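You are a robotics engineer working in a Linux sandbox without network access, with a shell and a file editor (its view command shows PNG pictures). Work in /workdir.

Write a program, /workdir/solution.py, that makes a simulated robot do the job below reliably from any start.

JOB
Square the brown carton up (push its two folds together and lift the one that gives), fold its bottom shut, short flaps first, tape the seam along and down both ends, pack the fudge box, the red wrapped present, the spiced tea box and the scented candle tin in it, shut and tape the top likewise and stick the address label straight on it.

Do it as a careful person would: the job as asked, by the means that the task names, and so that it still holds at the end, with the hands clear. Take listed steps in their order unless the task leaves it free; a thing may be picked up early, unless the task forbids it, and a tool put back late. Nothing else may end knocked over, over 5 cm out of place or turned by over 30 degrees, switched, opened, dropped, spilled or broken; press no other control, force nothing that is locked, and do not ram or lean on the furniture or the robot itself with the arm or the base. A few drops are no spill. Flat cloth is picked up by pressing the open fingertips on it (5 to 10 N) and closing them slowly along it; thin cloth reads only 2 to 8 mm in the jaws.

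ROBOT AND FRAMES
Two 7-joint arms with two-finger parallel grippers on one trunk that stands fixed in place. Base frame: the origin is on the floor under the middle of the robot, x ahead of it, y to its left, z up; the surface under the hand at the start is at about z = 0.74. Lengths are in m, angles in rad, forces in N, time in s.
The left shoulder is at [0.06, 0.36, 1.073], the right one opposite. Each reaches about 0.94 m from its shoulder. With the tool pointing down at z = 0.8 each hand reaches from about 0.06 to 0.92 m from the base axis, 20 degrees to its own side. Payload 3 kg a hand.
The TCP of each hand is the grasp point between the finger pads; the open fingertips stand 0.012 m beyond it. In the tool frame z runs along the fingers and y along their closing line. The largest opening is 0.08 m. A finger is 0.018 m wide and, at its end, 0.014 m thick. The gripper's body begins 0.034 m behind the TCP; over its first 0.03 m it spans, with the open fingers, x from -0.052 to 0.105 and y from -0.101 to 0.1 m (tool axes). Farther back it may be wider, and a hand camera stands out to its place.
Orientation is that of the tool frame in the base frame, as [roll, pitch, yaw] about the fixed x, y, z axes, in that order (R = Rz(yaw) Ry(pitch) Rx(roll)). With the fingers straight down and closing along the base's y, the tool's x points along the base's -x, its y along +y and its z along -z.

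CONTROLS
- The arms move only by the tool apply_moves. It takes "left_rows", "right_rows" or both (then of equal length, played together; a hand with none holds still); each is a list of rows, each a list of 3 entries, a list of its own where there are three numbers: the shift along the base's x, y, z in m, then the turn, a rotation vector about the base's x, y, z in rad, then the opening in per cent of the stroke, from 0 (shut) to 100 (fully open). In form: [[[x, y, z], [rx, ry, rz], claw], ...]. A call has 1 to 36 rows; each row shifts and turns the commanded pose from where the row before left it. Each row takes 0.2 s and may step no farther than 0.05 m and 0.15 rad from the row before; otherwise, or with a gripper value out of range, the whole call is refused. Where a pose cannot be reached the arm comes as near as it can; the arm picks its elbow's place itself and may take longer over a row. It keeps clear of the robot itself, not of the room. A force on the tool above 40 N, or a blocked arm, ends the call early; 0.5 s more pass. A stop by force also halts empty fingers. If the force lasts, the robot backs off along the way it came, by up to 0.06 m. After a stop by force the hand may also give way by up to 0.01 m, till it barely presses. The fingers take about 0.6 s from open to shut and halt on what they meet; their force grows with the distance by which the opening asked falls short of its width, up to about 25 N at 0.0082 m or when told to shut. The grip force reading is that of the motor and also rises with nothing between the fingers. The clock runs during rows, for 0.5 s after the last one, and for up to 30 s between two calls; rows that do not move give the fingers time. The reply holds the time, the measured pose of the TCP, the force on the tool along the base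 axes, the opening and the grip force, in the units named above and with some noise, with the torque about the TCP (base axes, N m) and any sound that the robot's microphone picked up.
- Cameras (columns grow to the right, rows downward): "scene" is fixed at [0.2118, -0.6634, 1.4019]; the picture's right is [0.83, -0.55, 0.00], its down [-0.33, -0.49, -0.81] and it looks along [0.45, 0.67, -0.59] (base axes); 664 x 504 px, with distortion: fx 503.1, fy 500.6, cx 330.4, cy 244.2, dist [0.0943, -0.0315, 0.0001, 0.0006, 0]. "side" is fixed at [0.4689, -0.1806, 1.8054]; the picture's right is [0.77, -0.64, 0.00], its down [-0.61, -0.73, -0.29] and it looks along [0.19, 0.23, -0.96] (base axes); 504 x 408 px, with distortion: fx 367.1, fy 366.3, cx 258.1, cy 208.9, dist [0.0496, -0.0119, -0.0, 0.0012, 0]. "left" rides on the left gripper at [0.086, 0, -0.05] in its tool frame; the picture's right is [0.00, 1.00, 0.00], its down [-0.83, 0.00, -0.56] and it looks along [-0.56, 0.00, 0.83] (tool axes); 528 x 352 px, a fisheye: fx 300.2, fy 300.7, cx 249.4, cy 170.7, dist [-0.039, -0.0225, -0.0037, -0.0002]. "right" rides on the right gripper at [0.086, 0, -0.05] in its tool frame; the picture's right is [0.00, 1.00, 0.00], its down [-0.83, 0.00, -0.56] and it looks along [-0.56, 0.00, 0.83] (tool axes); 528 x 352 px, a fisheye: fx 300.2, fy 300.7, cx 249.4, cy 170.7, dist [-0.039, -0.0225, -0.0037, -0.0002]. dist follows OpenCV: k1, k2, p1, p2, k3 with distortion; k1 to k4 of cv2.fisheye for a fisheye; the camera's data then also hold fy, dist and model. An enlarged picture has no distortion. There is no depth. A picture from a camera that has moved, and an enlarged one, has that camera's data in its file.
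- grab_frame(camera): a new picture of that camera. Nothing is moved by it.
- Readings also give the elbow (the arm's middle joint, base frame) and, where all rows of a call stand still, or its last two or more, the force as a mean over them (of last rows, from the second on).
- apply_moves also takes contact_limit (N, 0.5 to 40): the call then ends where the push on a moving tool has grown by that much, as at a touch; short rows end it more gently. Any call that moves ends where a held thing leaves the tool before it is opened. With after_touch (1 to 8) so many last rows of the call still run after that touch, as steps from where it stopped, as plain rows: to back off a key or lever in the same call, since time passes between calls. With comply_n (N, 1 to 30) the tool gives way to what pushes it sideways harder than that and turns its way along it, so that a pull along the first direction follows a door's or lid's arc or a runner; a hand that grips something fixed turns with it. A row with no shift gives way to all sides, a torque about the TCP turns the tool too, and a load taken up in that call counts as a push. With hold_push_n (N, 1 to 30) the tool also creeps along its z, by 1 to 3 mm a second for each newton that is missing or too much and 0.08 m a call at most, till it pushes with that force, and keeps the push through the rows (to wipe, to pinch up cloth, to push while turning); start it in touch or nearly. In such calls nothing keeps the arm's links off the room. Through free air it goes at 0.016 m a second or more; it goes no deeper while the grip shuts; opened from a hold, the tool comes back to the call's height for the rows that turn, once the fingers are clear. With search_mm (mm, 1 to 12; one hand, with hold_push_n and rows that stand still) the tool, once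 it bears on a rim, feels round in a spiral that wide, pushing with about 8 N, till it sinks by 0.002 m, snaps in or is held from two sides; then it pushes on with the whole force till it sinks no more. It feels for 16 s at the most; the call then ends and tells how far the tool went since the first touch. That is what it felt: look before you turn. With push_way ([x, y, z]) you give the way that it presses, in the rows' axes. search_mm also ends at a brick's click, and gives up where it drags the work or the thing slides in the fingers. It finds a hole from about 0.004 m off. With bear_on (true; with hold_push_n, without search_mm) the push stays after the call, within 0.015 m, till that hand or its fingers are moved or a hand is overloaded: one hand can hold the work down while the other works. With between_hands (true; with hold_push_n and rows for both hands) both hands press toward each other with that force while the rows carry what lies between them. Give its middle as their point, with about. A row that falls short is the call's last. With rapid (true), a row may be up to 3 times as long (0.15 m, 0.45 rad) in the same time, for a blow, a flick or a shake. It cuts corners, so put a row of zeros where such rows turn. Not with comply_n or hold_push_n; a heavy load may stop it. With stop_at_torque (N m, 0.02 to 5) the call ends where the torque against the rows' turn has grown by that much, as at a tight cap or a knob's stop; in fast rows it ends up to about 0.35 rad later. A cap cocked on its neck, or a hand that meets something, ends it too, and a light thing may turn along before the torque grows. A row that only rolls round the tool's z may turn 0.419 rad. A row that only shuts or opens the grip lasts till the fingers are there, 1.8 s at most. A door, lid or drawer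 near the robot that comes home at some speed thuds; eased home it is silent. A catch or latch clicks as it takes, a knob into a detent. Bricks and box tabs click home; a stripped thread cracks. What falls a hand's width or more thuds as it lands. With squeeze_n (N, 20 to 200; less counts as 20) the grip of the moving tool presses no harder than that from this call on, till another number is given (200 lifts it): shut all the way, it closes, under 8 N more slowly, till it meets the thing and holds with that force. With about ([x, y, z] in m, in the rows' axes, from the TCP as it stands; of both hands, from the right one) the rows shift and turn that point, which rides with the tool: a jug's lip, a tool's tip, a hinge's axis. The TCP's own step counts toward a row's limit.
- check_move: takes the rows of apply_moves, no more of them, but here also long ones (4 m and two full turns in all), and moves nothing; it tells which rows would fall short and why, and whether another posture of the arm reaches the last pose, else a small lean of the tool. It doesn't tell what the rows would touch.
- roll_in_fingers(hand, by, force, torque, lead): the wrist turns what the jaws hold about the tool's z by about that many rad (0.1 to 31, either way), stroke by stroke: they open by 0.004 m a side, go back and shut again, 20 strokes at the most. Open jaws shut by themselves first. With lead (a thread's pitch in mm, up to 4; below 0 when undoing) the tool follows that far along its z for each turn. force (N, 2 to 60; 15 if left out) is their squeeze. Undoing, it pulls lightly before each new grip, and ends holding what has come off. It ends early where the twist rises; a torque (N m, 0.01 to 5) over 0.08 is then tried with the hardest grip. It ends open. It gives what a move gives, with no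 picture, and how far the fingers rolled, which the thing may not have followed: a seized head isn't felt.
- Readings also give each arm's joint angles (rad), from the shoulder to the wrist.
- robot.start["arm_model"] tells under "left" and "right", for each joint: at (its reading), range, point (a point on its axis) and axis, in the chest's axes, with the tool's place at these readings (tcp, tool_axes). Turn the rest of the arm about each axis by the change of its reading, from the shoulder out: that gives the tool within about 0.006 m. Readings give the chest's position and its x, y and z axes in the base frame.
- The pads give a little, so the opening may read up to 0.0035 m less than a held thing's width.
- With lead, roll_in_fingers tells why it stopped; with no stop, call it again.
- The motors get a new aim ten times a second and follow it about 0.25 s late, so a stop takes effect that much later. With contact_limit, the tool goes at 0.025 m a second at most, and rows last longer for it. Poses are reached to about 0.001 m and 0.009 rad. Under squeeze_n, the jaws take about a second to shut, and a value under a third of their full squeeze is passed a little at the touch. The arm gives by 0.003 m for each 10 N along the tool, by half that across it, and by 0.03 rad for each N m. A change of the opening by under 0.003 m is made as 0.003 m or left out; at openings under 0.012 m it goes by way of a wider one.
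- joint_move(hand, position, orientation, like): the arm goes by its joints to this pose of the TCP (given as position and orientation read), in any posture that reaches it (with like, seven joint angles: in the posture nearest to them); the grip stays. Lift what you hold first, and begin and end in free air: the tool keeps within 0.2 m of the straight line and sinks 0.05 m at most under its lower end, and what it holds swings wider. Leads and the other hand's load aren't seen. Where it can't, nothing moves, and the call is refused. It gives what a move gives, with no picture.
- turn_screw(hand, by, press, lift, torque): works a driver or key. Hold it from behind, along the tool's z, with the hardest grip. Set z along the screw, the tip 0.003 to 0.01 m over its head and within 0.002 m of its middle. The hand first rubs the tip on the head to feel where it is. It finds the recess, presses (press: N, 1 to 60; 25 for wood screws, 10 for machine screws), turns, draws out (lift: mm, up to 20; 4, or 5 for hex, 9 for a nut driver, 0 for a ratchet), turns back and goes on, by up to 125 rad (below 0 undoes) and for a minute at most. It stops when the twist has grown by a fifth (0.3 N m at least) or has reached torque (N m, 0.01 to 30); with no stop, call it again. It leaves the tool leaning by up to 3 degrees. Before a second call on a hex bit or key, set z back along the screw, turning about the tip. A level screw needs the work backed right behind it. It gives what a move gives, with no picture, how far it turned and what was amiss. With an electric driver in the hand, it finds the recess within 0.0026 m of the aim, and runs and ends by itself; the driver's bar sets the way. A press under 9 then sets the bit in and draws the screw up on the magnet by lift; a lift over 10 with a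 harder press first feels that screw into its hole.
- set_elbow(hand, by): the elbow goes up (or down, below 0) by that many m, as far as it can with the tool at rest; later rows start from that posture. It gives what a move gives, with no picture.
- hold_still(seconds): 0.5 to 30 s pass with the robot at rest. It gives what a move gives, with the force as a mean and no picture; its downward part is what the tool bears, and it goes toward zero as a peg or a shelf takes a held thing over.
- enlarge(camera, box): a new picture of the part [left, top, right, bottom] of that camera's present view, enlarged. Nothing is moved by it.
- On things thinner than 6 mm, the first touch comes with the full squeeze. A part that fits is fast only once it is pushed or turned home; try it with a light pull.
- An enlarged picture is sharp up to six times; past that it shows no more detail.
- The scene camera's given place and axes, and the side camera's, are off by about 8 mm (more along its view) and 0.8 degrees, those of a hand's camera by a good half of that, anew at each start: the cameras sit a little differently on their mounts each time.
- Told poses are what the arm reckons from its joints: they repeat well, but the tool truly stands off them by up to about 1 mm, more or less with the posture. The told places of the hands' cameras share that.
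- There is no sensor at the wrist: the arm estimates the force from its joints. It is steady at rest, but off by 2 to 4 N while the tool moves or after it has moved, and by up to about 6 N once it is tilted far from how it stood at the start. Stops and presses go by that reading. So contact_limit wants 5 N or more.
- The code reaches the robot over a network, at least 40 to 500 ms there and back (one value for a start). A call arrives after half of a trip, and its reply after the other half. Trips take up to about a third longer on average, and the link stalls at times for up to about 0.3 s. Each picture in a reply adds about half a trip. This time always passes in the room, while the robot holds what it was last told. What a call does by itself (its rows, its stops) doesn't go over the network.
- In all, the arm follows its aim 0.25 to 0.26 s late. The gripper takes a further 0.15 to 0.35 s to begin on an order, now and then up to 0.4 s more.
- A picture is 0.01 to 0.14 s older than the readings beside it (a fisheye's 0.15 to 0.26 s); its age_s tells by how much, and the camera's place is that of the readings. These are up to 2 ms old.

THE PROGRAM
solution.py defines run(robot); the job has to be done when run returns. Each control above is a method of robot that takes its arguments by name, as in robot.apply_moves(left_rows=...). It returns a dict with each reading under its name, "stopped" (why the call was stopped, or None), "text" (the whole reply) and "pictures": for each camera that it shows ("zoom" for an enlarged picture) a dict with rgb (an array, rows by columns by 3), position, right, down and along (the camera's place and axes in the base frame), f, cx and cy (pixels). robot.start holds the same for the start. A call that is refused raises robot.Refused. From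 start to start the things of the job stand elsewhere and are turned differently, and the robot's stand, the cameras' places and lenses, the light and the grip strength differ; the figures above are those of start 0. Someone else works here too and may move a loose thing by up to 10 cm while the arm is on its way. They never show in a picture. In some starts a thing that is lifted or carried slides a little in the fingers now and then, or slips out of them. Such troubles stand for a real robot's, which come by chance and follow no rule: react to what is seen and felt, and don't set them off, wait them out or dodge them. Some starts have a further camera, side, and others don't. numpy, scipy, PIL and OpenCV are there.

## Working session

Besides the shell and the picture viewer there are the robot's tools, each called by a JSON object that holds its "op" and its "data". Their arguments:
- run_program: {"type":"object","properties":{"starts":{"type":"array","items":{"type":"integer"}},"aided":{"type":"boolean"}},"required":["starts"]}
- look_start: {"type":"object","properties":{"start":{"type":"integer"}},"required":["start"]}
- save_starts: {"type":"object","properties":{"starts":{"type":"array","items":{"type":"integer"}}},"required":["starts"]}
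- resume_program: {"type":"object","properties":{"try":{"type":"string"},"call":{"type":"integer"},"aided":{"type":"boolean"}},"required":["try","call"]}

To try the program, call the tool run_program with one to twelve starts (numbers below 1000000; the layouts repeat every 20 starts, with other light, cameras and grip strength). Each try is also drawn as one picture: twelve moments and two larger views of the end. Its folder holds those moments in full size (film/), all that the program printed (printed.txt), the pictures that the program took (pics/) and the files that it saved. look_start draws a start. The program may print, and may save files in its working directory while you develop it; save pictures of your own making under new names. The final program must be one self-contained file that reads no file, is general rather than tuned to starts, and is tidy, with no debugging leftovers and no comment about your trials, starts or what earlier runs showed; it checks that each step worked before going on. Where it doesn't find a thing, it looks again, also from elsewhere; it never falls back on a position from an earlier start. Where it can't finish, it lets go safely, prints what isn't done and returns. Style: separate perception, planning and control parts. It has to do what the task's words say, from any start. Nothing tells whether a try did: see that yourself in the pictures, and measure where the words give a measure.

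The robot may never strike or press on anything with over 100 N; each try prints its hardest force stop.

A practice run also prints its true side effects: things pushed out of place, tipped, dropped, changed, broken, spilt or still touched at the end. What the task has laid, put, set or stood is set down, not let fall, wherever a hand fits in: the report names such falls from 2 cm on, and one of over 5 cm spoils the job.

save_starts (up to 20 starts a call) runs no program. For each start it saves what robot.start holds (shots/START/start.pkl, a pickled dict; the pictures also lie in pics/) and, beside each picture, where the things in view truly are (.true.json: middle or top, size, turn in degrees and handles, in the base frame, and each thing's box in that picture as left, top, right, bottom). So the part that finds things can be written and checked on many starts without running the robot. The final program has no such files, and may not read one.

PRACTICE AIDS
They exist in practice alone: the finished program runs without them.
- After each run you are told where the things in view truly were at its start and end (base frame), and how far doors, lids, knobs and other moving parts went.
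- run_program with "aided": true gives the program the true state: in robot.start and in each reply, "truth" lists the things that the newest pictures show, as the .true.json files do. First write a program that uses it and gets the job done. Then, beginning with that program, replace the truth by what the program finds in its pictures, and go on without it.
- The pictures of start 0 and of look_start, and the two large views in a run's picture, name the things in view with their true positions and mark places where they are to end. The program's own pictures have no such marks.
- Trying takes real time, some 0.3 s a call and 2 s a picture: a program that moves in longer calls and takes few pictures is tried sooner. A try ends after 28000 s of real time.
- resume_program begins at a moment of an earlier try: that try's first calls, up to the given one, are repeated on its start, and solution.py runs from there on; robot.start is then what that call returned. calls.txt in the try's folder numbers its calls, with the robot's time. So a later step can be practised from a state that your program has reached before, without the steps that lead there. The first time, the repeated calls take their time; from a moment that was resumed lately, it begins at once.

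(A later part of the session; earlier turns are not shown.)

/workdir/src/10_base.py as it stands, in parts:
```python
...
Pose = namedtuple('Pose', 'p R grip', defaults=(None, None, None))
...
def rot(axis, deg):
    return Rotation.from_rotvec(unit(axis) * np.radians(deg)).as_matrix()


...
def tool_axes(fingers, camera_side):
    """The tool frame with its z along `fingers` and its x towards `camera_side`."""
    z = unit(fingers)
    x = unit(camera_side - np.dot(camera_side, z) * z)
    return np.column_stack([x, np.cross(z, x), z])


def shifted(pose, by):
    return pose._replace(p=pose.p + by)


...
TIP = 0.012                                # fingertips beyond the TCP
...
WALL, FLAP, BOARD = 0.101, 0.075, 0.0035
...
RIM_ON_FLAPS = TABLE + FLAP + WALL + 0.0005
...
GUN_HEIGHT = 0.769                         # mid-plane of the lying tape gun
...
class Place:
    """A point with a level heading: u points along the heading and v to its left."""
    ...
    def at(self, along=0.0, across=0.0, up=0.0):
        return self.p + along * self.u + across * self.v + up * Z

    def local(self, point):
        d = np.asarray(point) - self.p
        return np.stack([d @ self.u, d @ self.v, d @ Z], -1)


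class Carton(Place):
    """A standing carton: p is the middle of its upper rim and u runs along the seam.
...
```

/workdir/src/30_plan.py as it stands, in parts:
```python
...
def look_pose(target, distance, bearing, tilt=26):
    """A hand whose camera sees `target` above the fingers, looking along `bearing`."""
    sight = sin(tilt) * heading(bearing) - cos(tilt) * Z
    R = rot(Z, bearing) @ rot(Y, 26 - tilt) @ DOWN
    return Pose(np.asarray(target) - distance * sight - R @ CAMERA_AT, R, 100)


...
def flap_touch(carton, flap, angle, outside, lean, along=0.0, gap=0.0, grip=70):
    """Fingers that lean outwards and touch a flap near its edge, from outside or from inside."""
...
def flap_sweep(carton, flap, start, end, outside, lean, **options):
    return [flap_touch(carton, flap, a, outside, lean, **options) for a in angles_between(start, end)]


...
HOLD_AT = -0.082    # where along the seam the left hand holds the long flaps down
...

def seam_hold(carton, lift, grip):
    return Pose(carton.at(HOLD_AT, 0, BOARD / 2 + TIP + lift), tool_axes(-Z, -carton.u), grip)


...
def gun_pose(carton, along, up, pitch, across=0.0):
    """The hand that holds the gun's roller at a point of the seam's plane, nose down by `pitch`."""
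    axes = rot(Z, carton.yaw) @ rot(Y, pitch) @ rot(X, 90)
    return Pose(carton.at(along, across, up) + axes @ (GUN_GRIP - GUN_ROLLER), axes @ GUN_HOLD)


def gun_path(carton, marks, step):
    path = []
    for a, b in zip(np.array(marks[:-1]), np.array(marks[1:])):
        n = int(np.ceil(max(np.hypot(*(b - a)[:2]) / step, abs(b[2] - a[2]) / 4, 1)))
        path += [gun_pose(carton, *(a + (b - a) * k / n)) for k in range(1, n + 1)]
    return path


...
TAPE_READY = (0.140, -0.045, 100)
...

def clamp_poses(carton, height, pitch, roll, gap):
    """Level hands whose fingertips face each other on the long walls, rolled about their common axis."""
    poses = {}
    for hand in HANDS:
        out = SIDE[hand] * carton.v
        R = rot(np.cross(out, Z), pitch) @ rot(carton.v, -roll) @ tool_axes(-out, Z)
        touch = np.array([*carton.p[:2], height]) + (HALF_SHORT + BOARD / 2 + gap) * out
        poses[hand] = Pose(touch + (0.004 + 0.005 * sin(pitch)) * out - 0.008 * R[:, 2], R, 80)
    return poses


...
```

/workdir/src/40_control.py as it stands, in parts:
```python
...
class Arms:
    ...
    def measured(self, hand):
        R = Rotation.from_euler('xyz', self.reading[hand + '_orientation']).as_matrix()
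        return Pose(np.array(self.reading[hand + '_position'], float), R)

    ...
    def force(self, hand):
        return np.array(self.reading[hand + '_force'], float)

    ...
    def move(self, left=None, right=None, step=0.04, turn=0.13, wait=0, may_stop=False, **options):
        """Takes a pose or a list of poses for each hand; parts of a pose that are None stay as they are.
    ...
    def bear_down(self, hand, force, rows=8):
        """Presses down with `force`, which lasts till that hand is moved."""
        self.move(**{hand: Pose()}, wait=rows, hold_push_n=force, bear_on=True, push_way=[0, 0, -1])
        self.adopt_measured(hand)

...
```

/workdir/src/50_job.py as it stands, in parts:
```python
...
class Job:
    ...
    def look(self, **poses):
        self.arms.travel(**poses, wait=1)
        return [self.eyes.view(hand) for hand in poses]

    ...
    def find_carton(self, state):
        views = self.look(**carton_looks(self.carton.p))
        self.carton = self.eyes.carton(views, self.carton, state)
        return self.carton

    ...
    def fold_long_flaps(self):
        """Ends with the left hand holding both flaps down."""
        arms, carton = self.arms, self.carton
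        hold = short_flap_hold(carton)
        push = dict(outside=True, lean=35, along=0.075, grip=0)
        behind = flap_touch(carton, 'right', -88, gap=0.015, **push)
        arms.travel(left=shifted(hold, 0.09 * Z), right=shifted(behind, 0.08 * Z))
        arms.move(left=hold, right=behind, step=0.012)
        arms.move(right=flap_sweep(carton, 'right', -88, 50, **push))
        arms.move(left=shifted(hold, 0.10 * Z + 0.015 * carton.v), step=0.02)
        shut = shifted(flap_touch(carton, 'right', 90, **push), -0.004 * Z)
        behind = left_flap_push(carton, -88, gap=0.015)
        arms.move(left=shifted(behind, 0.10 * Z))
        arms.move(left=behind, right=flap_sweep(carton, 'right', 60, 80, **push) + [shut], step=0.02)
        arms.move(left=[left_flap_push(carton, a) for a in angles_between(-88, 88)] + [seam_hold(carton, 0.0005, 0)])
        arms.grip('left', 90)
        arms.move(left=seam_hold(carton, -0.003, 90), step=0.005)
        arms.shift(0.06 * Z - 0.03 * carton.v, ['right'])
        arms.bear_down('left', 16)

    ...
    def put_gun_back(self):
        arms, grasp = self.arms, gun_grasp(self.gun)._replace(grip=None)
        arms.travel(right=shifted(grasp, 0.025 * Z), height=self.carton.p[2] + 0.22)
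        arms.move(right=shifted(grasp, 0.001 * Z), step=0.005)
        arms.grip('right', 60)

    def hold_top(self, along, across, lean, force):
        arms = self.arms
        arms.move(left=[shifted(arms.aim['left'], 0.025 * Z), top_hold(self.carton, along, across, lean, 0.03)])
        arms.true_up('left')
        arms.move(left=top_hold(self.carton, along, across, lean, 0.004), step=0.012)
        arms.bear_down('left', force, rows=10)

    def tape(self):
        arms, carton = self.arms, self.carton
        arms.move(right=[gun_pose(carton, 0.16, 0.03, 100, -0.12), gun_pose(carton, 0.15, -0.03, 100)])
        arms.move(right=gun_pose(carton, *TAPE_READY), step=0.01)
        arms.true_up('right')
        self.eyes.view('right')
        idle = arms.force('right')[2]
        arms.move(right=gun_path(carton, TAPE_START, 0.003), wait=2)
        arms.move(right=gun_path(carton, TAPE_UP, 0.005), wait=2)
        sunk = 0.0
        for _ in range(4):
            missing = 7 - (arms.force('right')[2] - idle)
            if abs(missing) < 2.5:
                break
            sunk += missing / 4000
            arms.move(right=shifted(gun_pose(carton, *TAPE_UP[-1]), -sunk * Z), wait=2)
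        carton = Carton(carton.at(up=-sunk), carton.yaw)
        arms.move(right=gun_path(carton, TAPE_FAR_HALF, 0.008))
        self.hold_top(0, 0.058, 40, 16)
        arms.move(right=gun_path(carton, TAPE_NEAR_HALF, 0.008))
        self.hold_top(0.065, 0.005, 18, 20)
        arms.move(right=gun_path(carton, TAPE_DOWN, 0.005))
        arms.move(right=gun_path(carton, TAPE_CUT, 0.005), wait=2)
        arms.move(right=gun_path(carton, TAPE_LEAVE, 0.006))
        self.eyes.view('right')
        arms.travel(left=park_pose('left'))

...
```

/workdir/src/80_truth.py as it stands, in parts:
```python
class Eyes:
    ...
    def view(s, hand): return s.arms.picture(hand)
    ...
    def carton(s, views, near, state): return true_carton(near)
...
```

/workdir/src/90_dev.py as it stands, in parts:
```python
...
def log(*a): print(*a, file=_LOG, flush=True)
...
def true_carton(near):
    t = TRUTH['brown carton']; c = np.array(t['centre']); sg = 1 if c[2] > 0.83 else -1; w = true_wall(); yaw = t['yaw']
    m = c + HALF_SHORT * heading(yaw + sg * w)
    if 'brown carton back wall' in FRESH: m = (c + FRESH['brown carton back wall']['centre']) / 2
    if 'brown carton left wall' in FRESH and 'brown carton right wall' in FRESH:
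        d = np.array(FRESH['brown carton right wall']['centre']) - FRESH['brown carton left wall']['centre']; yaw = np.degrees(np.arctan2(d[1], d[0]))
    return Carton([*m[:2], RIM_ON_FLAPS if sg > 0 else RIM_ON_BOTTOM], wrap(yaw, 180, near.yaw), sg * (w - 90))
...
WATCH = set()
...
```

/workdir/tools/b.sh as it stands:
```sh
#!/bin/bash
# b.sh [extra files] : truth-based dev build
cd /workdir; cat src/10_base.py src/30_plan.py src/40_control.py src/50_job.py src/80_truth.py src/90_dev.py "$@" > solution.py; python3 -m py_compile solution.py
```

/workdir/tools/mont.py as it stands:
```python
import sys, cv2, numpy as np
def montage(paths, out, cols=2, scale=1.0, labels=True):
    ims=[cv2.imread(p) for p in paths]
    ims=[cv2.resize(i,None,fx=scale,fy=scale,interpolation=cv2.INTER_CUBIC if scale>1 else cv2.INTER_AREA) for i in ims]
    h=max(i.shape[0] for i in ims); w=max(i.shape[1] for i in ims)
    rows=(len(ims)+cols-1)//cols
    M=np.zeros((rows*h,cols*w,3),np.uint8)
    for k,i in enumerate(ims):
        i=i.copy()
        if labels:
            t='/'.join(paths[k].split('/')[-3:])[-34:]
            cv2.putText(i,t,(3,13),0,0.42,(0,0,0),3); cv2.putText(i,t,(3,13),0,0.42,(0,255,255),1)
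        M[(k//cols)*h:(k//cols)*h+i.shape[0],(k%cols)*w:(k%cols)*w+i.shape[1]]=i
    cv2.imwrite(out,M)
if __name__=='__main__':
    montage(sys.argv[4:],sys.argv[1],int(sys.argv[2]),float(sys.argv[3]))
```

View /workdir/view/m.png

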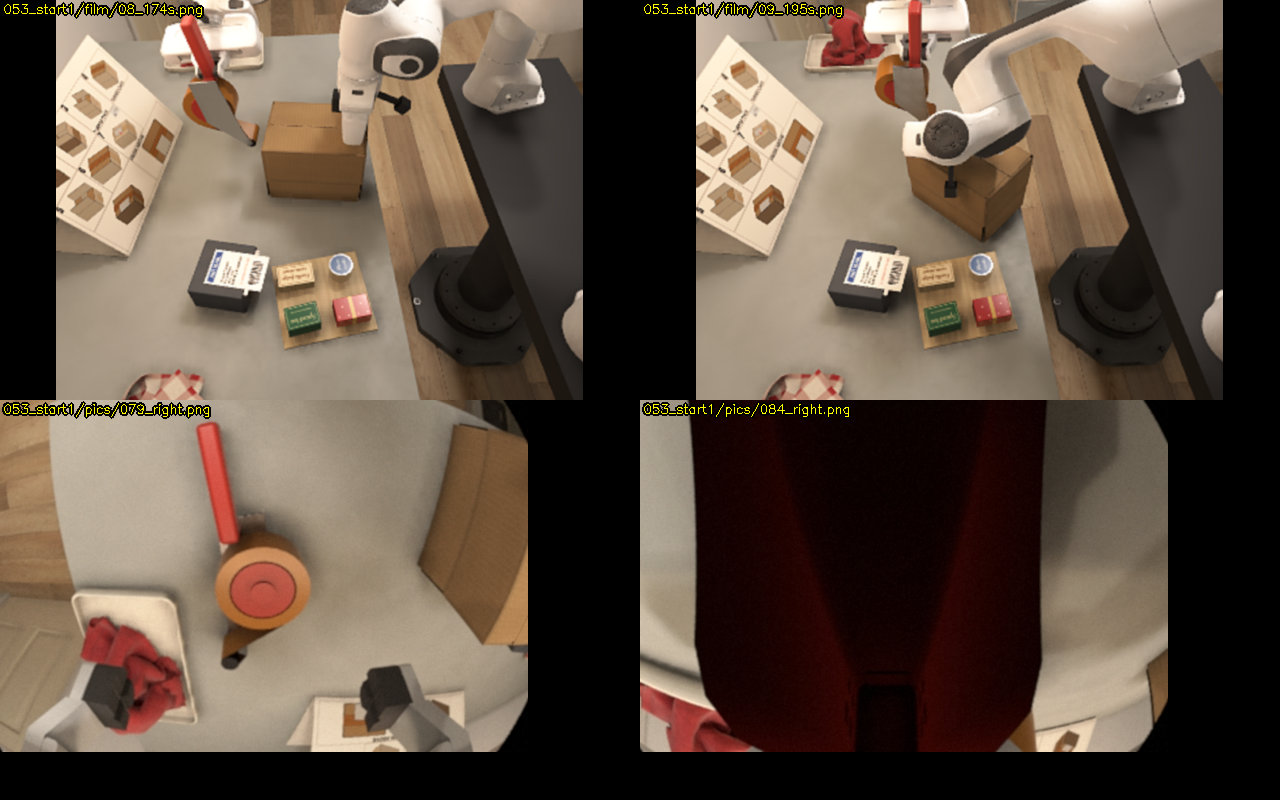

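```bash
cd /workdir && grep -n "tape:\|hold_top" runs/045_start0/log.txt | cut -c1-75 | head -24; grep -n "tape:" runs/045_start0/log.txt | sed 's/.*gun/gun/' | cut -c1-100 | head -12; echo; grep -l "rip" runs/*/printed.txt runs/*/log.txt | tr '\n' ' '
```

```text
25:71 t179 tape:615 L[-2, -1, 17] o71.4 R[-1, -3, -2] o22.1 | C[0.572, -0.0
26:72 t180 tape:616 L[-2, 0, 16] o71.4 R[1, -2, 0] o22.1 | C[0.572, -0.003,
27:73 t184 tape:618 L[-3, 0, 17] o71.4 R[3, -2, -2] o22.3 | C[0.572, -0.003
28:74 t191 tape:619 L[-2, 0, 16] o71.4 R[0, -2, 6] o22.1 | C[0.572, -0.003,
29:75 t195 tape:620 L[1, 0, 3] o47.9 R[0, -1, 6] o22.1 | C[0.572, -0.005, 0
30:76 t196 tape:621 L[1, 0, 3] o47.9 R[-1, -1, 6] o22.1 | C[0.572, -0.005, 
31:77 t197 tape:622 L[0, -1, 5] o47.9 R[0, -1, 6] o22.1 | C[0.572, -0.005, 
32:78 t200 tape:623 L[-2, -1, 14] o47.9 R[0, -1, 5] o22.1 | C[0.572, -0.005
33:79 t208 tape:624 L[-2, -2, 14] o47.9 R[-1, -3, -2] o22.1 | C[0.572, -0.0
34:80 t210 tape:624 L[-2, -2, 14] o47.9 R[0, -3, -2] o22.1 | C[0.572, -0.00
35:81 t213 tape:625 L[6, -2, 14] o46.6 R[-9, -2, 3] o22.3 | C[0.579, -0.002
36:82 t215 tape:626 L[4, -1, 14] o46.8 R[-2, -1, 0] o22.3 | C[0.578, -0.002
37:83 t218 tape:627 L[1, 1, 1] o47.9 R[-4, -2, 1] o22.3 | C[0.578, -0.001, 
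38:84 t219 tape:627 L[0, 0, 0] o47.9 R[-3, -2, 0] o22.3 | C[0.578, -0.001, 
gun[0.79, -0.105, 1.017] y173.0 t90
gun[0.78, -0.105, 1.002] y175.0 t90
gun[0.762, -0.104, 1.003] y174.0 t90
gun[0.659, -0.095, 1.067] y176.0 t90 heard: rip, rip, rip
gun[0.659, -0.095, 1.066] y176.0 t90
gun[0.659, -0.095, 1.066] y176.0 t90
gun[0.659, -0.095, 1.066] y176.0 t90
gun[0.658, -0.095, 1.066] y176.0 t90
gun[0.357, -0.067, 0.988] y-5.0 t90 heard: rip, rip, rip
gun[0.356, -0.067, 0.964] y-5.0 t90
gun[0.405, -0.071, 0.99] y-4.0 t90
gun[0.375, -0.069, 0.992] y-4.0 t90 heard: snap

runs/003_start9/printed.txt runs/012_start9/log.txt runs/026_start9/log.txt runs/027_start9/log.txt runs/028_start9/log.txt runs/029_start9/log.txt runs/042_start0/log.txt runs/045_start0/log.txt runs/053_start1/log.txt 
```

```bash
cd /workdir && cat runs/053_start1/printed.txt | head -30; sed -n 1,200p runs/053_start1/log.txt | grep -n "^7[0-2] \|^6[6-8] " | cut -c1-420
```

```text
<run_path>.Trouble: a pose was out of reach
70:66 t168 take_gun:596 L[-1, 0, 16] o71.4 R[-2, -1, -4] o22.0 | C[0.595, -0.009, 0.866] y172.0 t90 bW=92 bb=90 bt=-2 fb=90 ft=4 lb=90 rW=88 rb=90 gun[0.648, -0.42, 0.967] y10.0 t1
71:67 t174 tape:613 L[-2, 0, 16] o71.4 R[0, 0, -7] o22.0 | C[0.595, -0.008, 0.866] y172.0 t90 bW=92 bb=90 bt=-2 fb=90 ft=4 lb=90 rW=88 rb=90 gun[0.802, -0.116, 1.013] y169.0 t91
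72:68 t175 tape:614 L[-2, 0, 16] o71.4 R[0, 1, -5] o22.0 | C[0.595, -0.008, 0.866] y172.0 t90 bW=92 bb=90 bt=-2 fb=90 ft=4 lb=90 rW=88 rb=90 gun[0.792, -0.115, 0.998] y170.0 t90
74:70 t178 tape:618 L[-2, 0, 16] o71.4 R[4, 0, -5] o22.4 | C[0.595, -0.008, 0.866] y172.0 t90 bW=92 bb=90 bt=-2 fb=90 lb=90 rW=88 rb=90 rt=1 gun[0.774, -0.114, 0.999] y169.0 t90
75:71 t184 tape:619 L[-2, 0, 16] o71.4 R[7, -2, 1] o23.9 | C[0.595, -0.008, 0.866] y172.0 t90 bW=92 bb=90 bt=-2 fb=90 lb=90 rW=88 rb=90 rt=1 gun[0.743, -0.109, 1.067] y1.0 t90 heard: rip
76:72 t186 tape:628 L[-1, 0, 16] o71.4 R[9, -1, 3] o32.7 | C[0.595, -0.008, 0.866] y172.0 t90 bW=92 bb=90 bt=-2 fb=90 lb=90 rW=88 rb=90 rt=1 gun[0.694, -0.103, 1.074] y-15.0 t85
```

```bash
cd /workdir && grep -n "hold_push" dev/*.py | cut -c1-220 | head -20; for r in 012 026 027; do echo == $r; grep -n "rip\|snap" runs/${r}_start9/log.txt | cut -c1-260 | head -8; done
```

```text
dev/e21.py:4:    r=b.go(left=(None,),hold=6,hold_push_n=16,bear_on=True); b.st('bear',['left']); b.pic('side'); carton_state(b)
dev/e22.py:4:    r=b.go(left=(None,),hold=6,hold_push_n=16,bear_on=True); b.sync('left'); b.pic('side')
dev/e22.py:15:    b.go(left=(pin+0.03*Z+0.012*w,RP,60)); b.go(left=(pin+0.005*Z+0.012*w,)); b.go(left=(None,),hold=10,hold_push_n=14,bear_on=True,push_way=[0,0,-1]); b.sync('left'); S('pin'); b.st()
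dev/e27.py:4:    b.go(right=([0.624,-0.25,0.765],)); b.go(right=(None,),hold=12,hold_push_n=30,bear_on=True); b.st()
== 012
1:[3 t=7.3] grip
== 026
5:[5 t=277.7] grip
== 027
4:[6 t=279.1] grip
20:  NOTE 14 ['heard: rip, rip']
```

```bash
cd /workdir && cat > dev/t1.py <<'EOF'
CALL0=68
def main(job,steps):
    a=job.arms; WATCH.add('red tape gun')
    c=job.carton=true_carton(Carton((0.585,-0.09,RIM_ON_FLAPS),-8)); log(c.p,c.yaw)
    a.aim['right']=a.aim['right']._replace(grip=0)
    def go(*m,step=0.004,**o):
        log('  ->',m[-1],o); a.move(right=gun_path(c,[go.at,*m],step),wait=3,**o); go.at=m[-1]
        if 'hold_push_n' in o:
            off=c.local(a.measured('right').p)-c.local(gun_pose(c,*m[-1]).p); log('    off',off*1000)
    go.at=TAPE_READY
    go((0.128,-0.045,100),(0.120,-0.045,100),step=0.003)
    go((0.120,-0.03,100)); go((0.120,-0.015,100)); go((0.121,0.0,100))
    go((0.124,0.012,100),(0.118,0.019,95)); go((0.108,0.019,80)); go((0.098,0.016,78))
    P=dict(hold_push_n=6,push_way=[0,0,-1])
    go((0.098,0.016,78),**P)
    go((0.065,0.016,78),**P)
    go((0.03,0.016,78),step=0.008,**P)
    job.eyes.view('side') if 0 else a.robot.grab_frame(camera='side')
EOF
tools/b.sh dev/t1.py; cat runs/053_start1/pics/000_side.json | head -c 200
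```

```text
{"position": [0.2955, 0.0922, 1.7875], "right": [-0.2649, -0.9643, 0.0], "down": [-0.8824, 0.2424, -0.4034], "along": [0.389, -0.1068, -0.915], "f": 522.5, "cx": 258.1, "cy": 208.9, "fy": 521.4, "dist
```

{"op": "resume_program", "data": {"try": "053_start1", "call": 68, "aided": true}}

```text
start 1: the program ran to its end; ended at 198 s after 10 calls; force stops 0; side effects: parcel back bottom is still touched; parcel front bottom is still touched; tape gun is still touched; picture: runs/054_start1/film.png
truly, at the start (base frame, m): brown carton middle [0.631, -0.094, 0.742], turned -76.0 degrees; fudge box middle [0.65, 0.204, 0.761], turned 5.0 degrees; brown carton inside top [0.588, -0.105, 0.818], turned -76.0 degrees; red wrapped present middle [0.54, 0.284, 0.763], turned 7.0 degrees; spiced tea box middle [0.64, 0.295, 0.765], turned 10.0 degrees; scented candle tin middle [0.552, 0.191, 0.764], turned -83.0 degrees; address label middle [0.764, 0.203, 0.815], turned -104.0 degrees; plywood mat middle [0.596, 0.243, 0.743], turned -83.0 degrees; brown carton back bottom flap middle [0.581, -0.261, 0.751], turned to 0.0 degrees (shut 90.0, open 0.0); label feeder middle [0.789, 0.197, 0.777], turned -104.0 degrees; brown carton front bottom flap middle [0.545, -0.115, 0.742], turned to 0.0 degrees (shut 90.0, open 0.0); brown carton back wall middle [0.667, -0.24, 0.751], turned to 178.0 degrees (shut 90.0, open 0.0); brown carton left bottom flap middle [0.54, -0.08, 0.748], turned to 0.0 degrees (shut 90.0, open 0.0); brown carton left wall middle [0.623, -0.06, 0.748], turned to 2.0 degrees (shut 90.0, open 0.0); brown carton back top flap middle [0.753, -0.218, 0.751], turned to 0.0 degrees (shut 90.0, open 0.0); red tape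 gun middle [0.649, -0.42, 0.769], turned 10.0 degrees
truly, at the end (base frame, m): brown carton middle [0.596, -0.008, 0.866], turned 172.0 degrees; fudge box middle [0.65, 0.204, 0.761], turned 5.0 degrees; brown carton inside top [0.585, -0.084, 0.911], turned 172.0 degrees; red wrapped present middle [0.54, 0.284, 0.763], turned 7.0 degrees; spiced tea box middle [0.64, 0.295, 0.765], turned 10.0 degrees; scented candle tin middle [0.552, 0.191, 0.764], turned -83.0 degrees; address label middle [0.764, 0.203, 0.815], turned -104.0 degrees; brown carton right bottom flap middle [0.509, -0.075, 0.913], turned to 90.0 degrees (shut 90.0, open 0.0); brown carton right wall middle [0.471, -0.068, 0.866], turned to 87.6 degrees (shut 90.0, open 0.0); red tape gun middle [0.657, -0.095, 1.08], turned -7.0 degrees; brown carton back bottom flap middle [0.573, -0.122, 0.917], turned to 90.3 degrees (shut 90.0, open 0.0); brown carton front bottom flap middle [0.59, -0.046, 0.917], turned to 90.3 degrees (shut 90.0, open 0.0); brown carton back wall middle [0.568, -0.16, 0.866], turned to 92.4 degrees (shut 90.0, open 0.0); brown carton right top flap middle [0.471, -0.068, 0.781], turned to 0.6 degrees (shut 90.0, open 0.0); brown carton left bottom flap middle [0.655, -0.093, 0.913], turned to 90.0 degrees (shut 90.0, open 0.0); brown carton back top flap middle [0.568, -0.161, 0.778], turned to -2.1 degrees (shut 90.0, open 0.0)
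truly, parts that move: brown carton back bottom flap turns from 90 (shut) to 0 (open) degrees: 0 at the start, -63.2 to 90.3 on the way, 90.3 at the end; brown carton front bottom flap turns from 90 (shut) to 0 (open) degrees: 0 at the start, -79.1 to 90.3 on the way, 90.3 at the end; brown carton back wall turns from 90 (shut) to 0 (open) degrees: 178 at the start, 46.4 to 178 on the way, 92.4 at the end; brown carton left bottom flap turns from 90 (shut) to 0 (open) degrees: 0 at the start, 0 to 126.4 on the way, 90 at the end; brown carton left wall turns from 90 (shut) to 0 (open) degrees: 2 at the start, 2 to 133.6 on the way, 87.6 at the end; brown carton back top flap turns from 90 (shut) to 0 (open) degrees: 0 at the start, -3.1 to 0.9 on the way, -2.1 at the end; brown carton left top flap turns from 90 (shut) to 0 (open) degrees: 0 at the start, 0 to 0 on the way, -0 at the end; brown carton front top flap turns from 90 (shut) to 0 (open) degrees: 0 at the start, 0 to 5 on the way, 4 at the end
<run_path>.Trouble: a pose was out of reach
```

```bash
cd /workdir && cat > tools/g.sh <<'EOF'
#!/bin/bash
# g.sh rundir : log with forces and only the watched thing
cd /workdir; sed -e 's/| C\[[^]]*\] y\([-0-9.]*\) t90/| y\1/' -e 's/ [bflr][Wbt]=-\?[0-9]*//g' -e 's/, /,/g' $1/log.txt | cut -c1-${W:-200} | tail -n ${2:-60}
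EOF
chmod +x tools/g.sh; W=260 tools/g.sh runs/054_start1
```

```text
[ 0.5815 -0.084   0.9165] -8.0
  -> (0.12,-0.045,100) {}
69 t178  L[-2,0,16] o71.4 R[4,0,-7] o22.0 | y172.0 gun[0.775,-0.112,1.0] y169.0 t90 heard: rip
  -> (0.12,-0.03,100) {}
70 t180  L[-2,0,16] o71.4 R[3,-1,-8] o22.0 | y172.0 gun[0.775,-0.112,1.014] y170.0 t90
  -> (0.12,-0.015,100) {}
71 t182  L[-2,0,16] o71.4 R[4,0,-8] o22.0 | y172.0 gun[0.775,-0.112,1.029] y171.0 t90
  -> (0.121,0.0,100) {}
72 t185  L[-2,0,16] o71.4 R[4,0,-7] o22.0 | y172.0 gun[0.775,-0.111,1.043] y171.0 t90
  -> (0.118,0.019,95) {}
73 t188  L[-1,0,15] o71.4 R[-2,-2,-6] o22.0 | y172.0 gun[0.759,-0.108,1.068] y169.0 t90
  -> (0.108,0.019,80) {}
74 t190  L[-2,0,16] o71.4 R[-1,0,-5] o22.0 | y172.0 gun[0.712,-0.102,1.079] y-6.0 t90
  -> (0.098,0.016,78) {}
75 t192  L[-1,0,16] o71.4 R[1,0,0] o22.0 | y172.0 gun[0.697,-0.099,1.08] y-7.0 t90 heard: snap,rip
  -> (0.098,0.016,78) {'hold_push_n': 6,'push_way': [0,0,-1]}
76 t194  L[-1,0,16] o71.4 R[1,-1,3] o22.0 | y172.0 gun[0.697,-0.099,1.08] y-7.0 t90
    off [-1.3477  0.6841  1.6161]
  -> (0.065,0.016,78) {'hold_push_n': 6,'push_way': [0,0,-1]}
77 t197  L[-1,0,16] o71.4 R[1,0,3] o22.0 | y172.0 gun[0.665,-0.096,1.08] y-7.0 t90 heard: rip,rip
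    off [-0.8343 -0.2462  1.5161]
  -> (0.03,0.016,78) {'hold_push_n': 6,'push_way': [0,0,-1]}
78 t198  L[-1,0,16] o71.4 R[3,2,3] o22.0 | y172.0 gun[0.657,-0.095,1.08] y-7.0 t90 right hand out of reach,approached as far as the arm can: row 2 (row 2: the arm would meet the robot's body; short by 0.006 m and 0.0 rad) heard: rip
Traceback (most recent call last):
  File "solution.py",line 799,in run
    try: main(job,steps)
         ~~~~^^^^^^^^^^^^
  File "solution.py",line 823,in main
    go((0.03,0.016,78),step=0.008,**P)
    ~~^^^^^^^^^^^^^^^^^^^^^^^^^^^^^^^^
  File "solution.py",line 813,in go
    log('  ->',m[-1],o); a.move(right=gun_path(c,[go.at,*m],step),wait=3,**o); go.at=m[-1]
                         ~~~~~~^^^^^^^^^^^^^^^^^^^^^^^^^^^^^^^^^^^^^^^^^^^^^^
  File "solution.py",line 415,in move
    raise Trouble('a pose was out of reach')
<run_path>.Trouble: a pose was out of reach
```

```bash
cd /workdir && ls runs/054_start1/film; grep -n "^TAPE_" -A1 runs/045_start0/solution.py | cut -c1-200 | head -24; python3 -c "
import cv2
im=cv2.imread('runs/054_start1/film.png'); print(im.shape)
h,w=im.shape[:2]
cv2.imwrite('view/m.png',im[int(h*0.55):])
"
```

```text
00_0s.png
01_16s.png
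02_33s.png
03_59s.png
04_74s.png
05_89s.png
06_108s.png
07_124s.png
08_142s.png
09_161s.png
10_185s.png
11_198s.png
293:TAPE_READY = (0.140, -0.045, 100)
294:TAPE_START = [TAPE_READY, (0.128, -0.045, 100), (0.119, -0.045, 100)]
295:TAPE_UP = [TAPE_START[-1], (0.121, -0.035, 100), (0.121, -0.002, 100), (0.120, 0.007, 100),
296-           (0.115, 0.013, 100), (0.106, 0.014, 97), (0.095, 0.012, 95), (0.03, 0.012, 95)]
297:TAPE_ALONG = [TAPE_UP[-1], (-0.06, 0.012, 85), (-0.105, 0.013, 60)]
298:TAPE_DOWN = [TAPE_ALONG[-1], (-0.117, 0.011, 50), (-0.124, 0.003, 40), (-0.124, -0.01, 35), (-0.124, -0.074, 35)]
299:TAPE_CUT = [TAPE_DOWN[-1], (-0.124, -0.074, 51), (-0.127, -0.074, 58)]
300:TAPE_LEAVE = [TAPE_CUT[-1], (-0.16, -0.07, 58)]
301-
(1000, 1280, 3)
```

View /workdir/view/m.png

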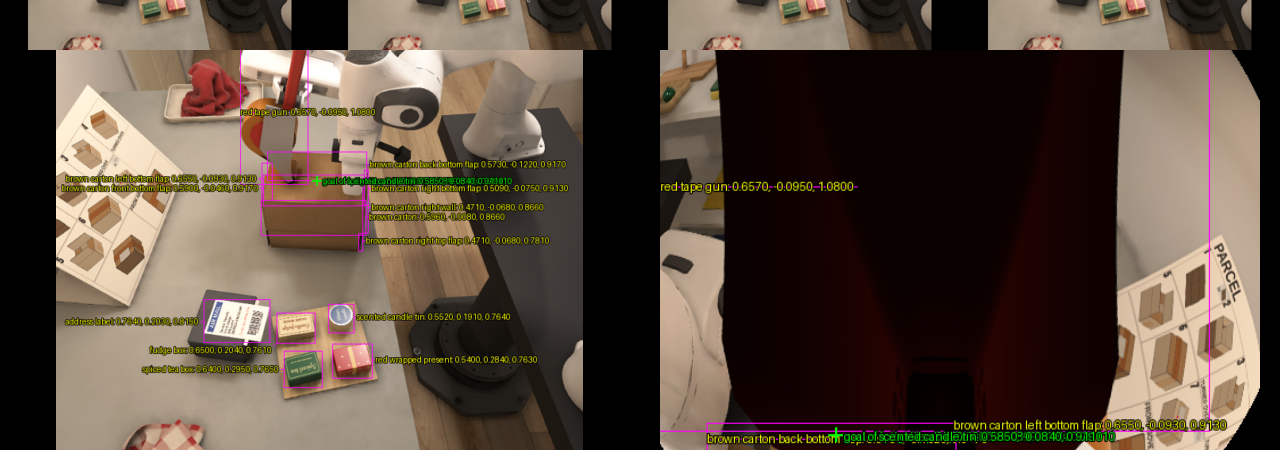

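```bash
cd /workdir && python3 -c "
import cv2,numpy as np
o=[]
for f in ('10_185s','11_198s'):
    im=cv2.imread('runs/054_start1/film/%s.png'%f); print(im.shape)
    h,w=im.shape[:2]; s=w/528
    o.append(cv2.resize(im[int(40*s):int(210*s),int(130*s):int(330*s)],(640,544),interpolation=cv2.INTER_CUBIC))
cv2.imwrite('view/m.png',np.hstack(o))
"
```

```text
(400, 640, 3)
(400, 640, 3)
```

View /workdir/view/m.png

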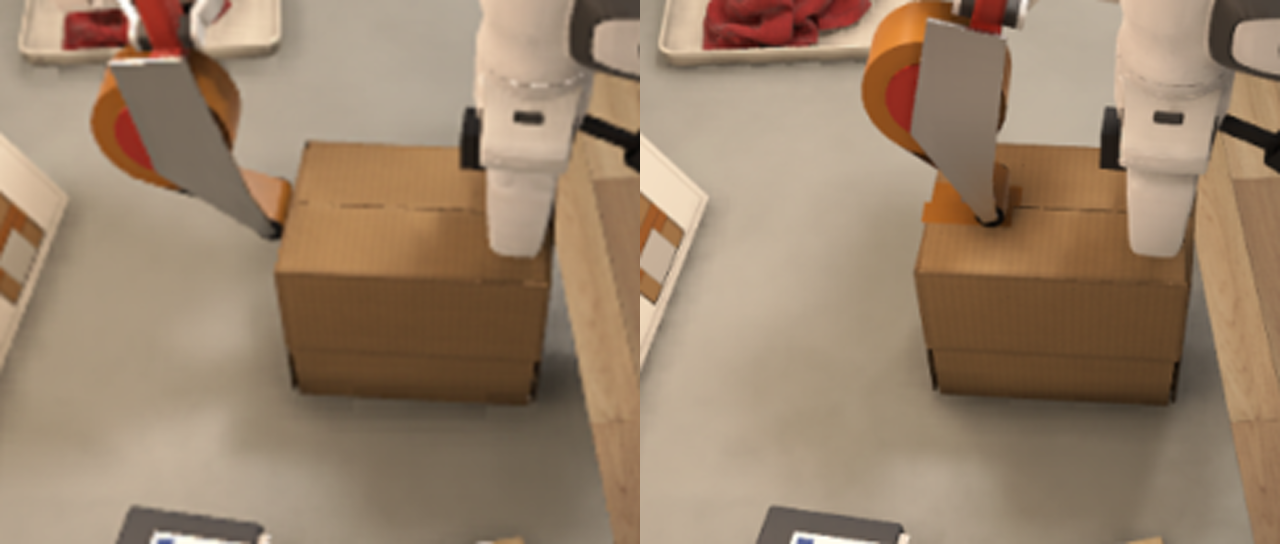

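```bash
cd /workdir && python3 - <<'EOF'
import re
p='src/30_plan.py'; s=open(p).read()
s=s.replace('''def seam_hold(carton, lift, grip):
    return Pose(carton.at(HOLD_AT, 0, BOARD / 2 + TIP + lift), tool_axes(-Z, -carton.u), grip)
''','''def seam_hold(carton, lift, grip, lean=28):
    """A fingertip on each long flap, with the hand leaning out over the near end."""
    R = rot(carton.v, -lean) @ tool_axes(-Z, -carton.u)
    return Pose(carton.at(HOLD_AT - 0.009, 0, BOARD / 2 + lift) - R @ [0.009, 0, TIP], R, grip)
''')
a=s.index('TAPE_READY ='); b=s.index('def clamp_poses')
s=s[:a]+'''TAPE_READY = (0.140, -0.045, 100)
TAPE_START = [TAPE_READY, (0.128, -0.045, 100), (0.120, -0.045, 100)]
TAPE_UP = [TAPE_START[-1], (0.120, 0.001, 100), (0.1195, 0.0055, 85), (0.1175, 0.0085, 72), (0.113, 0.010, 60),
           (0.075, 0.010, 60)]
TAPE_ALONG = [TAPE_UP[-1], (-0.06, 0.010, 55), (-0.105, 0.010, 52)]
TAPE_DOWN = [TAPE_ALONG[-1], (-0.114, 0.010, 48), (-0.121, 0.002, 40), (-0.121, -0.01, 33), (-0.121, -0.072, 33)]
TAPE_CUT = [TAPE_DOWN[-1], (-0.123, -0.072, 44), (-0.124, -0.072, 50)]
TAPE_LEAVE = [TAPE_CUT[-1], (-0.135, -0.072, 58), (-0.175, -0.072, 62)]


'''+s[b:]
open(p,'w').write(s)
p='src/50_job.py'; s=open(p).read()
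a=s.index("        idle = arms.force('right')[2]"); b=s.index("        self.hold_top(0.065")
s=s[:a]+'''        arms.move(right=gun_path(carton, TAPE_START, 0.003), wait=2)
        arms.move(right=gun_path(carton, TAPE_UP, 0.005), wait=2)
        self.hold_top(0, 0.058, 40, 16)
        arms.move(right=gun_path(carton, TAPE_ALONG, 0.008), wait=2)
'''+s[b:]
s=s.replace("arms.move(right=gun_path(carton, TAPE_DOWN, 0.005))","arms.move(right=gun_path(carton, TAPE_DOWN, 0.005), wait=2)")
s=s.replace('''        arms.move(left=behind, right=flap_sweep(carton, 'right', 60, 80, **push) + [shut], step=0.02)
''','''        arms.move(left=behind, right=flap_sweep(carton, 'right', 60, 82, **push), step=0.02)
        arms.move(right=shut, step=0.003)
''').replace("shut = shifted(flap_touch(carton, 'right', 90, **push), -0.004 * Z)","shut = shifted(flap_touch(carton, 'right', 90, **push), -0.003 * Z)")
open(p,'w').write(s)
EOF
cat > dev/t1.py <<'EOF'
CALL0=68
def main(job,steps):
    a=job.arms; WATCH.add('red tape gun')
    c=job.carton=true_carton(Carton((0.585,-0.09,RIM_ON_FLAPS),-8)); log(c.p,c.yaw)
    job.gun=Place((0.649,-0.42,GUN_HEIGHT),10)
    a.aim['right']=a.aim['right']._replace(grip=0); a.aim['left']=a.aim['left']._replace(grip=90)
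    a.move(left=[seam_hold(c,-0.001,90,l) for l in (0,10,20,28)],step=0.005); a.bear_down('left',16)
    job.tape(); job.put_gun_back()
    job.look(left=look_pose(c.at(-0.11, 0, -0.03), 0.27, -50, 55), right=look_pose(c.at(0.11, 0, -0.03), 0.27, 115, 50))
    job.find_carton('shut')
EOF
tools/b.sh dev/t1.py
```

```text
(no output)
```

{"op": "resume_program", "data": {"try": "053_start1", "call": 68, "aided": true}}

```text
start 1: the program ran to its end; ended at 255 s after 31 calls; force stops 0; side effects: none; picture: runs/055_start1/film.png
truly, at the start (base frame, m): brown carton middle [0.631, -0.094, 0.742], turned -76.0 degrees; fudge box middle [0.65, 0.204, 0.761], turned 5.0 degrees; brown carton inside top [0.588, -0.105, 0.818], turned -76.0 degrees; red wrapped present middle [0.54, 0.284, 0.763], turned 7.0 degrees; spiced tea box middle [0.64, 0.295, 0.765], turned 10.0 degrees; scented candle tin middle [0.552, 0.191, 0.764], turned -83.0 degrees; address label middle [0.764, 0.203, 0.815], turned -104.0 degrees; plywood mat middle [0.596, 0.243, 0.743], turned -83.0 degrees; brown carton back bottom flap middle [0.581, -0.261, 0.751], turned to 0.0 degrees (shut 90.0, open 0.0); label feeder middle [0.789, 0.197, 0.777], turned -104.0 degrees; brown carton front bottom flap middle [0.545, -0.115, 0.742], turned to 0.0 degrees (shut 90.0, open 0.0); brown carton back wall middle [0.667, -0.24, 0.751], turned to 178.0 degrees (shut 90.0, open 0.0); brown carton left bottom flap middle [0.54, -0.08, 0.748], turned to 0.0 degrees (shut 90.0, open 0.0); brown carton left wall middle [0.623, -0.06, 0.748], turned to 2.0 degrees (shut 90.0, open 0.0); brown carton back top flap middle [0.753, -0.218, 0.751], turned to 0.0 degrees (shut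 90.0, open 0.0); red tape gun middle [0.649, -0.42, 0.769], turned 10.0 degrees
truly, at the end (base frame, m): brown carton middle [0.595, -0.007, 0.866], turned 173.0 degrees; fudge box middle [0.65, 0.204, 0.761], turned 5.0 degrees; brown carton inside top [0.587, -0.083, 0.911], turned 173.0 degrees; red wrapped present middle [0.54, 0.284, 0.763], turned 7.0 degrees; spiced tea box middle [0.64, 0.295, 0.765], turned 10.0 degrees; scented candle tin middle [0.552, 0.191, 0.764], turned -83.0 degrees; address label middle [0.764, 0.203, 0.815], turned -104.0 degrees; brown carton back bottom flap middle [0.579, -0.121, 0.917], turned to 90.3 degrees (shut 90.0, open 0.0); brown carton front bottom flap middle [0.591, -0.045, 0.917], turned to 90.3 degrees (shut 90.0, open 0.0); brown carton right bottom flap middle [0.512, -0.075, 0.913], turned to 90.0 degrees (shut 90.0, open 0.0); brown carton left bottom flap middle [0.658, -0.091, 0.913], turned to 90.0 degrees (shut 90.0, open 0.0); brown carton back wall middle [0.575, -0.159, 0.866], turned to 91.2 degrees (shut 90.0, open 0.0); brown carton right wall middle [0.474, -0.07, 0.866], turned to 88.8 degrees (shut 90.0, open 0.0); brown carton left wall middle [0.696, -0.096, 0.866], turned to 88.8 degrees (shut 90.0, open 0.0); brown carton back top flap middle [0.575, -0.159, 0.778], turned to 0.5 degrees (shut 90.0, open 0.0); brown carton front top flap middle [0.595, -0.008, 0.778], turned to 1.6 degrees (shut 90.0, open 0.0)
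truly, parts that move: brown carton back bottom flap turns from 90 (shut) to 0 (open) degrees: 0 at the start, 0 to 90.4 on the way, 90.3 at the end; brown carton front bottom flap turns from 90 (shut) to 0 (open) degrees: 0 at the start, 0 to 90.3 on the way, 90.3 at the end; brown carton back wall turns from 90 (shut) to 0 (open) degrees: 178 at the start, 91.1 to 178 on the way, 91.2 at the end; brown carton left bottom flap turns from 90 (shut) to 0 (open) degrees: 0 at the start, 0 to 90 on the way, 90 at the end; brown carton left wall turns from 90 (shut) to 0 (open) degrees: 2 at the start, 2 to 88.9 on the way, 88.8 at the end; brown carton back top flap turns from 90 (shut) to 0 (open) degrees: 0 at the start, -2.1 to 0.5 on the way, 0.5 at the end; brown carton right bottom flap turns from 90 (shut) to 0 (open) degrees: 90 at the start, 90 to 90 on the way, 90 at the end; brown carton right wall turns from 90 (shut) to 0 (open) degrees: 87.6 at the start, 87.6 to 88.9 on the way, 88.8 at the end
```

```bash
cd /workdir && W=240 tools/g.sh runs/055_start1; ls runs/055_start1/pics | tail -14
```

```text
[ 0.5815 -0.084   0.9165] -8.0
69 t177  L[6,-3,19] o71.4 R[1,-1,-6] o22.0 | y174.0 gun[0.792,-0.115,0.998] y170.0 t90
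70 t180  L[6,-2,18] o71.4 R[1,0,-5] o22.0 | y174.0 gun[0.792,-0.115,0.998] y170.0 t90
71 t182 tape:615 L[4,-5,15] o71.4 R[-2,-1,-6] o22.0 | y174.0 gun[0.802,-0.114,1.013] y169.0 t90
72 t184 tape:616 L[4,-5,17] o71.4 R[0,1,-7] o22.0 | y174.0 gun[0.792,-0.113,0.998] y170.0 t90
73 grab_frame right ['tape:618'] C[0.595,-0.003,0.867] y174.0 t90 gun[0.792,-0.113,0.998] y170.0 t90
74 t187 tape:619 L[1,-2,17] o71.4 R[4,1,-5] o22.4 | y174.0 gun[0.776,-0.111,0.999] y170.0 t90
75 t194 tape:620 L[4,-2,17] o71.4 R[1,0,3] o22.8 | y173.0 gun[0.631,-0.091,1.076] y-8.0 t90 heard: rip,rip
76 t198 hold_top:608 L[0,0,0] o47.9 R[0,0,3] o22.8 | y173.0 gun[0.631,-0.091,1.076] y-8.0 t89
77 t199 hold_top:609 L[4,0,0] o47.9 R[-1,0,3] o22.8 | y173.0 gun[0.631,-0.091,1.076] y-9.0 t89
78 t200 hold_top:610 L[2,-2,3] o47.9 R[-2,0,5] o22.8 | y173.0 gun[0.631,-0.091,1.076] y-8.0 t90
79 t204 hold_top:611 L[-2,1,17] o47.9 R[-1,0,3] o22.8 | y173.0 gun[0.631,-0.091,1.076] y-8.0 t89
80 t209 tape:622 L[-2,0,16] o47.9 R[1,-1,0] o22.8 | y173.0 gun[0.433,-0.064,1.069] y-8.0 t90 heard: rip,rip,rip,rip
81 t211 hold_top:608 L[1,2,-1] o47.9 R[1,-1,0] o22.8 | y173.0 gun[0.433,-0.064,1.069] y-8.0 t90
82 t212 hold_top:609 L[3,0,-1] o47.9 R[0,-1,0] o22.8 | y173.0 gun[0.433,-0.064,1.069] y-8.0 t90
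83 t214 hold_top:610 L[2,-2,0] o47.9 R[0,0,2] o22.8 | y173.0 gun[0.433,-0.064,1.069] y-8.0 t90
84 t217 hold_top:611 L[-4,-1,19] o47.9 R[1,0,1] o22.8 | y173.0 gun[0.433,-0.065,1.069] y-8.0 t90
85 t222 tape:624 L[-4,-1,20] o47.9 R[1,1,4] o33.8 | y173.0 gun[0.372,-0.056,0.988] y-13.0 t82 heard: rip
86 t225 tape:625 L[-5,-1,21] o47.9 R[-3,2,5] o37.2 | y173.0 gun[0.414,-0.063,1.013] y-15.0 t79
87 t227 tape:626 L[-4,0,21] o47.9 R[3,1,11] o40.7 | y173.0 gun[0.403,-0.06,1.026] y-13.0 t81
88 grab_frame right ['tape:627'] C[0.595,-0.006,0.866] y173.0 t90 gun[0.403,-0.06,1.026] y-13.0 t81
89 t232 tape:628 L[2,1,-1] o47.9 R[0,-1,12] o40.7 | y173.0 gun[0.402,-0.06,1.026] y-13.0 t81
90 t233 tape:628 L[0,-1,-1] o47.9 R[-1,0,13] o40.7 | y173.0 gun[0.402,-0.06,1.026] y-13.0 t81
91 t240 put_gun_back:602 L[0,2,1] o47.9 R[-1,-2,-2] o22.0 | y173.0 gun[0.659,-0.417,0.786] y10.0 t7 heard: snap
92 t241 put_gun_back:603 L[1,1,0] o47.9 R[-2,-2,2] o22.0 | y173.0 gun[0.66,-0.417,0.769] y10.0 t0
93 t244 put_gun_back:604 L[1,2,0] o47.9 R[-1,-1,0] o47.9 | y173.0 gun[0.66,-0.417,0.769] y10.0 t0
94 t250 look:494 L[2,0,1] o79.8 R[0,-2,-2] o80.2 | y173.0
95 grab_frame left ['look:495'] C[0.595,-0.007,0.866] y173.0 t90
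96 grab_frame right ['look:495'] C[0.595,-0.007,0.866] y173.0 t90
97 t254 look:494 L[2,0,3] o79.8 R[0,-4,0] o80.2 | y173.0
98 grab_frame left ['look:495','find_carton:532'] C[0.595,-0.007,0.866] y173.0 t90
99 grab_frame right ['look:495','find_carton:532'] C[0.595,-0.007,0.866] y173.0 t90
096_right.json
096_right.png
114_right.json
114_right.png
122_left.json
122_left.png
123_right.json
123_right.png
126_left.json
126_left.png
127_right.json
127_right.png
```

```bash
cd /workdir && ls runs/055_start1/film | tr '\n' ' '; python3 tools/mont.py view/m.png 2 1.0 runs/055_start1/film/09*.png runs/055_start1/film/10*.png runs/055_start1/pics/122_left.png runs/055_start1/pics/123_right.png
```

```text
00_174s.png 01_184s.png 02_184s.png 03_194s.png 04_209s.png 05_209s.png 06_222s.png 07_222s.png 08_240s.png 09_254s.png 10_254s.png 11_255s.png 
```

View /workdir/view/m.png

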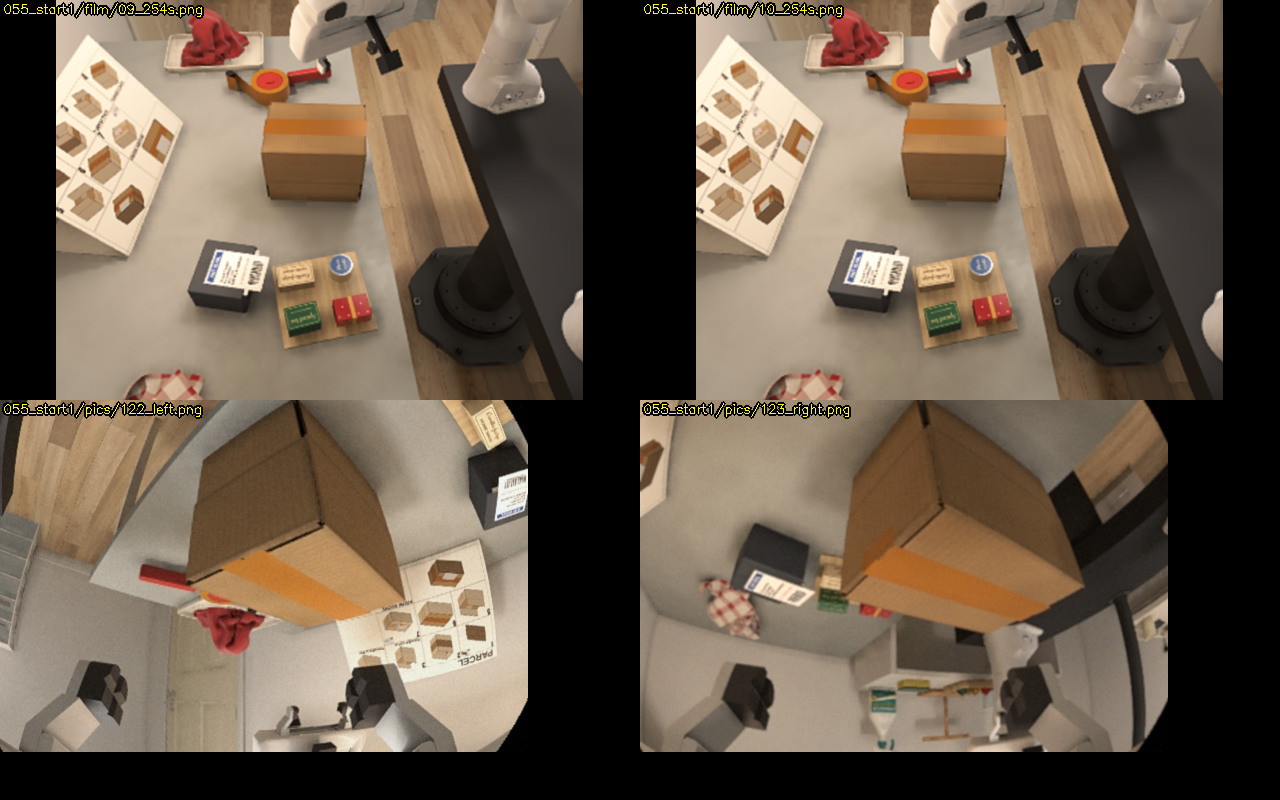

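```bash
cd /workdir && python3 -c "
import cv2,numpy as np
o=[]
for f in ('02_184s','03_194s','05_209s','07_222s'):
    im=cv2.imread('runs/055_start1/film/%s.png'%f)
    o.append(cv2.resize(im[0:230,170:490],(640,460),interpolation=cv2.INTER_CUBIC))
cv2.imwrite('view/m.png',np.vstack([np.hstack(o[:2]),np.hstack(o[2:])]))
"
```

```text
(no output)
```

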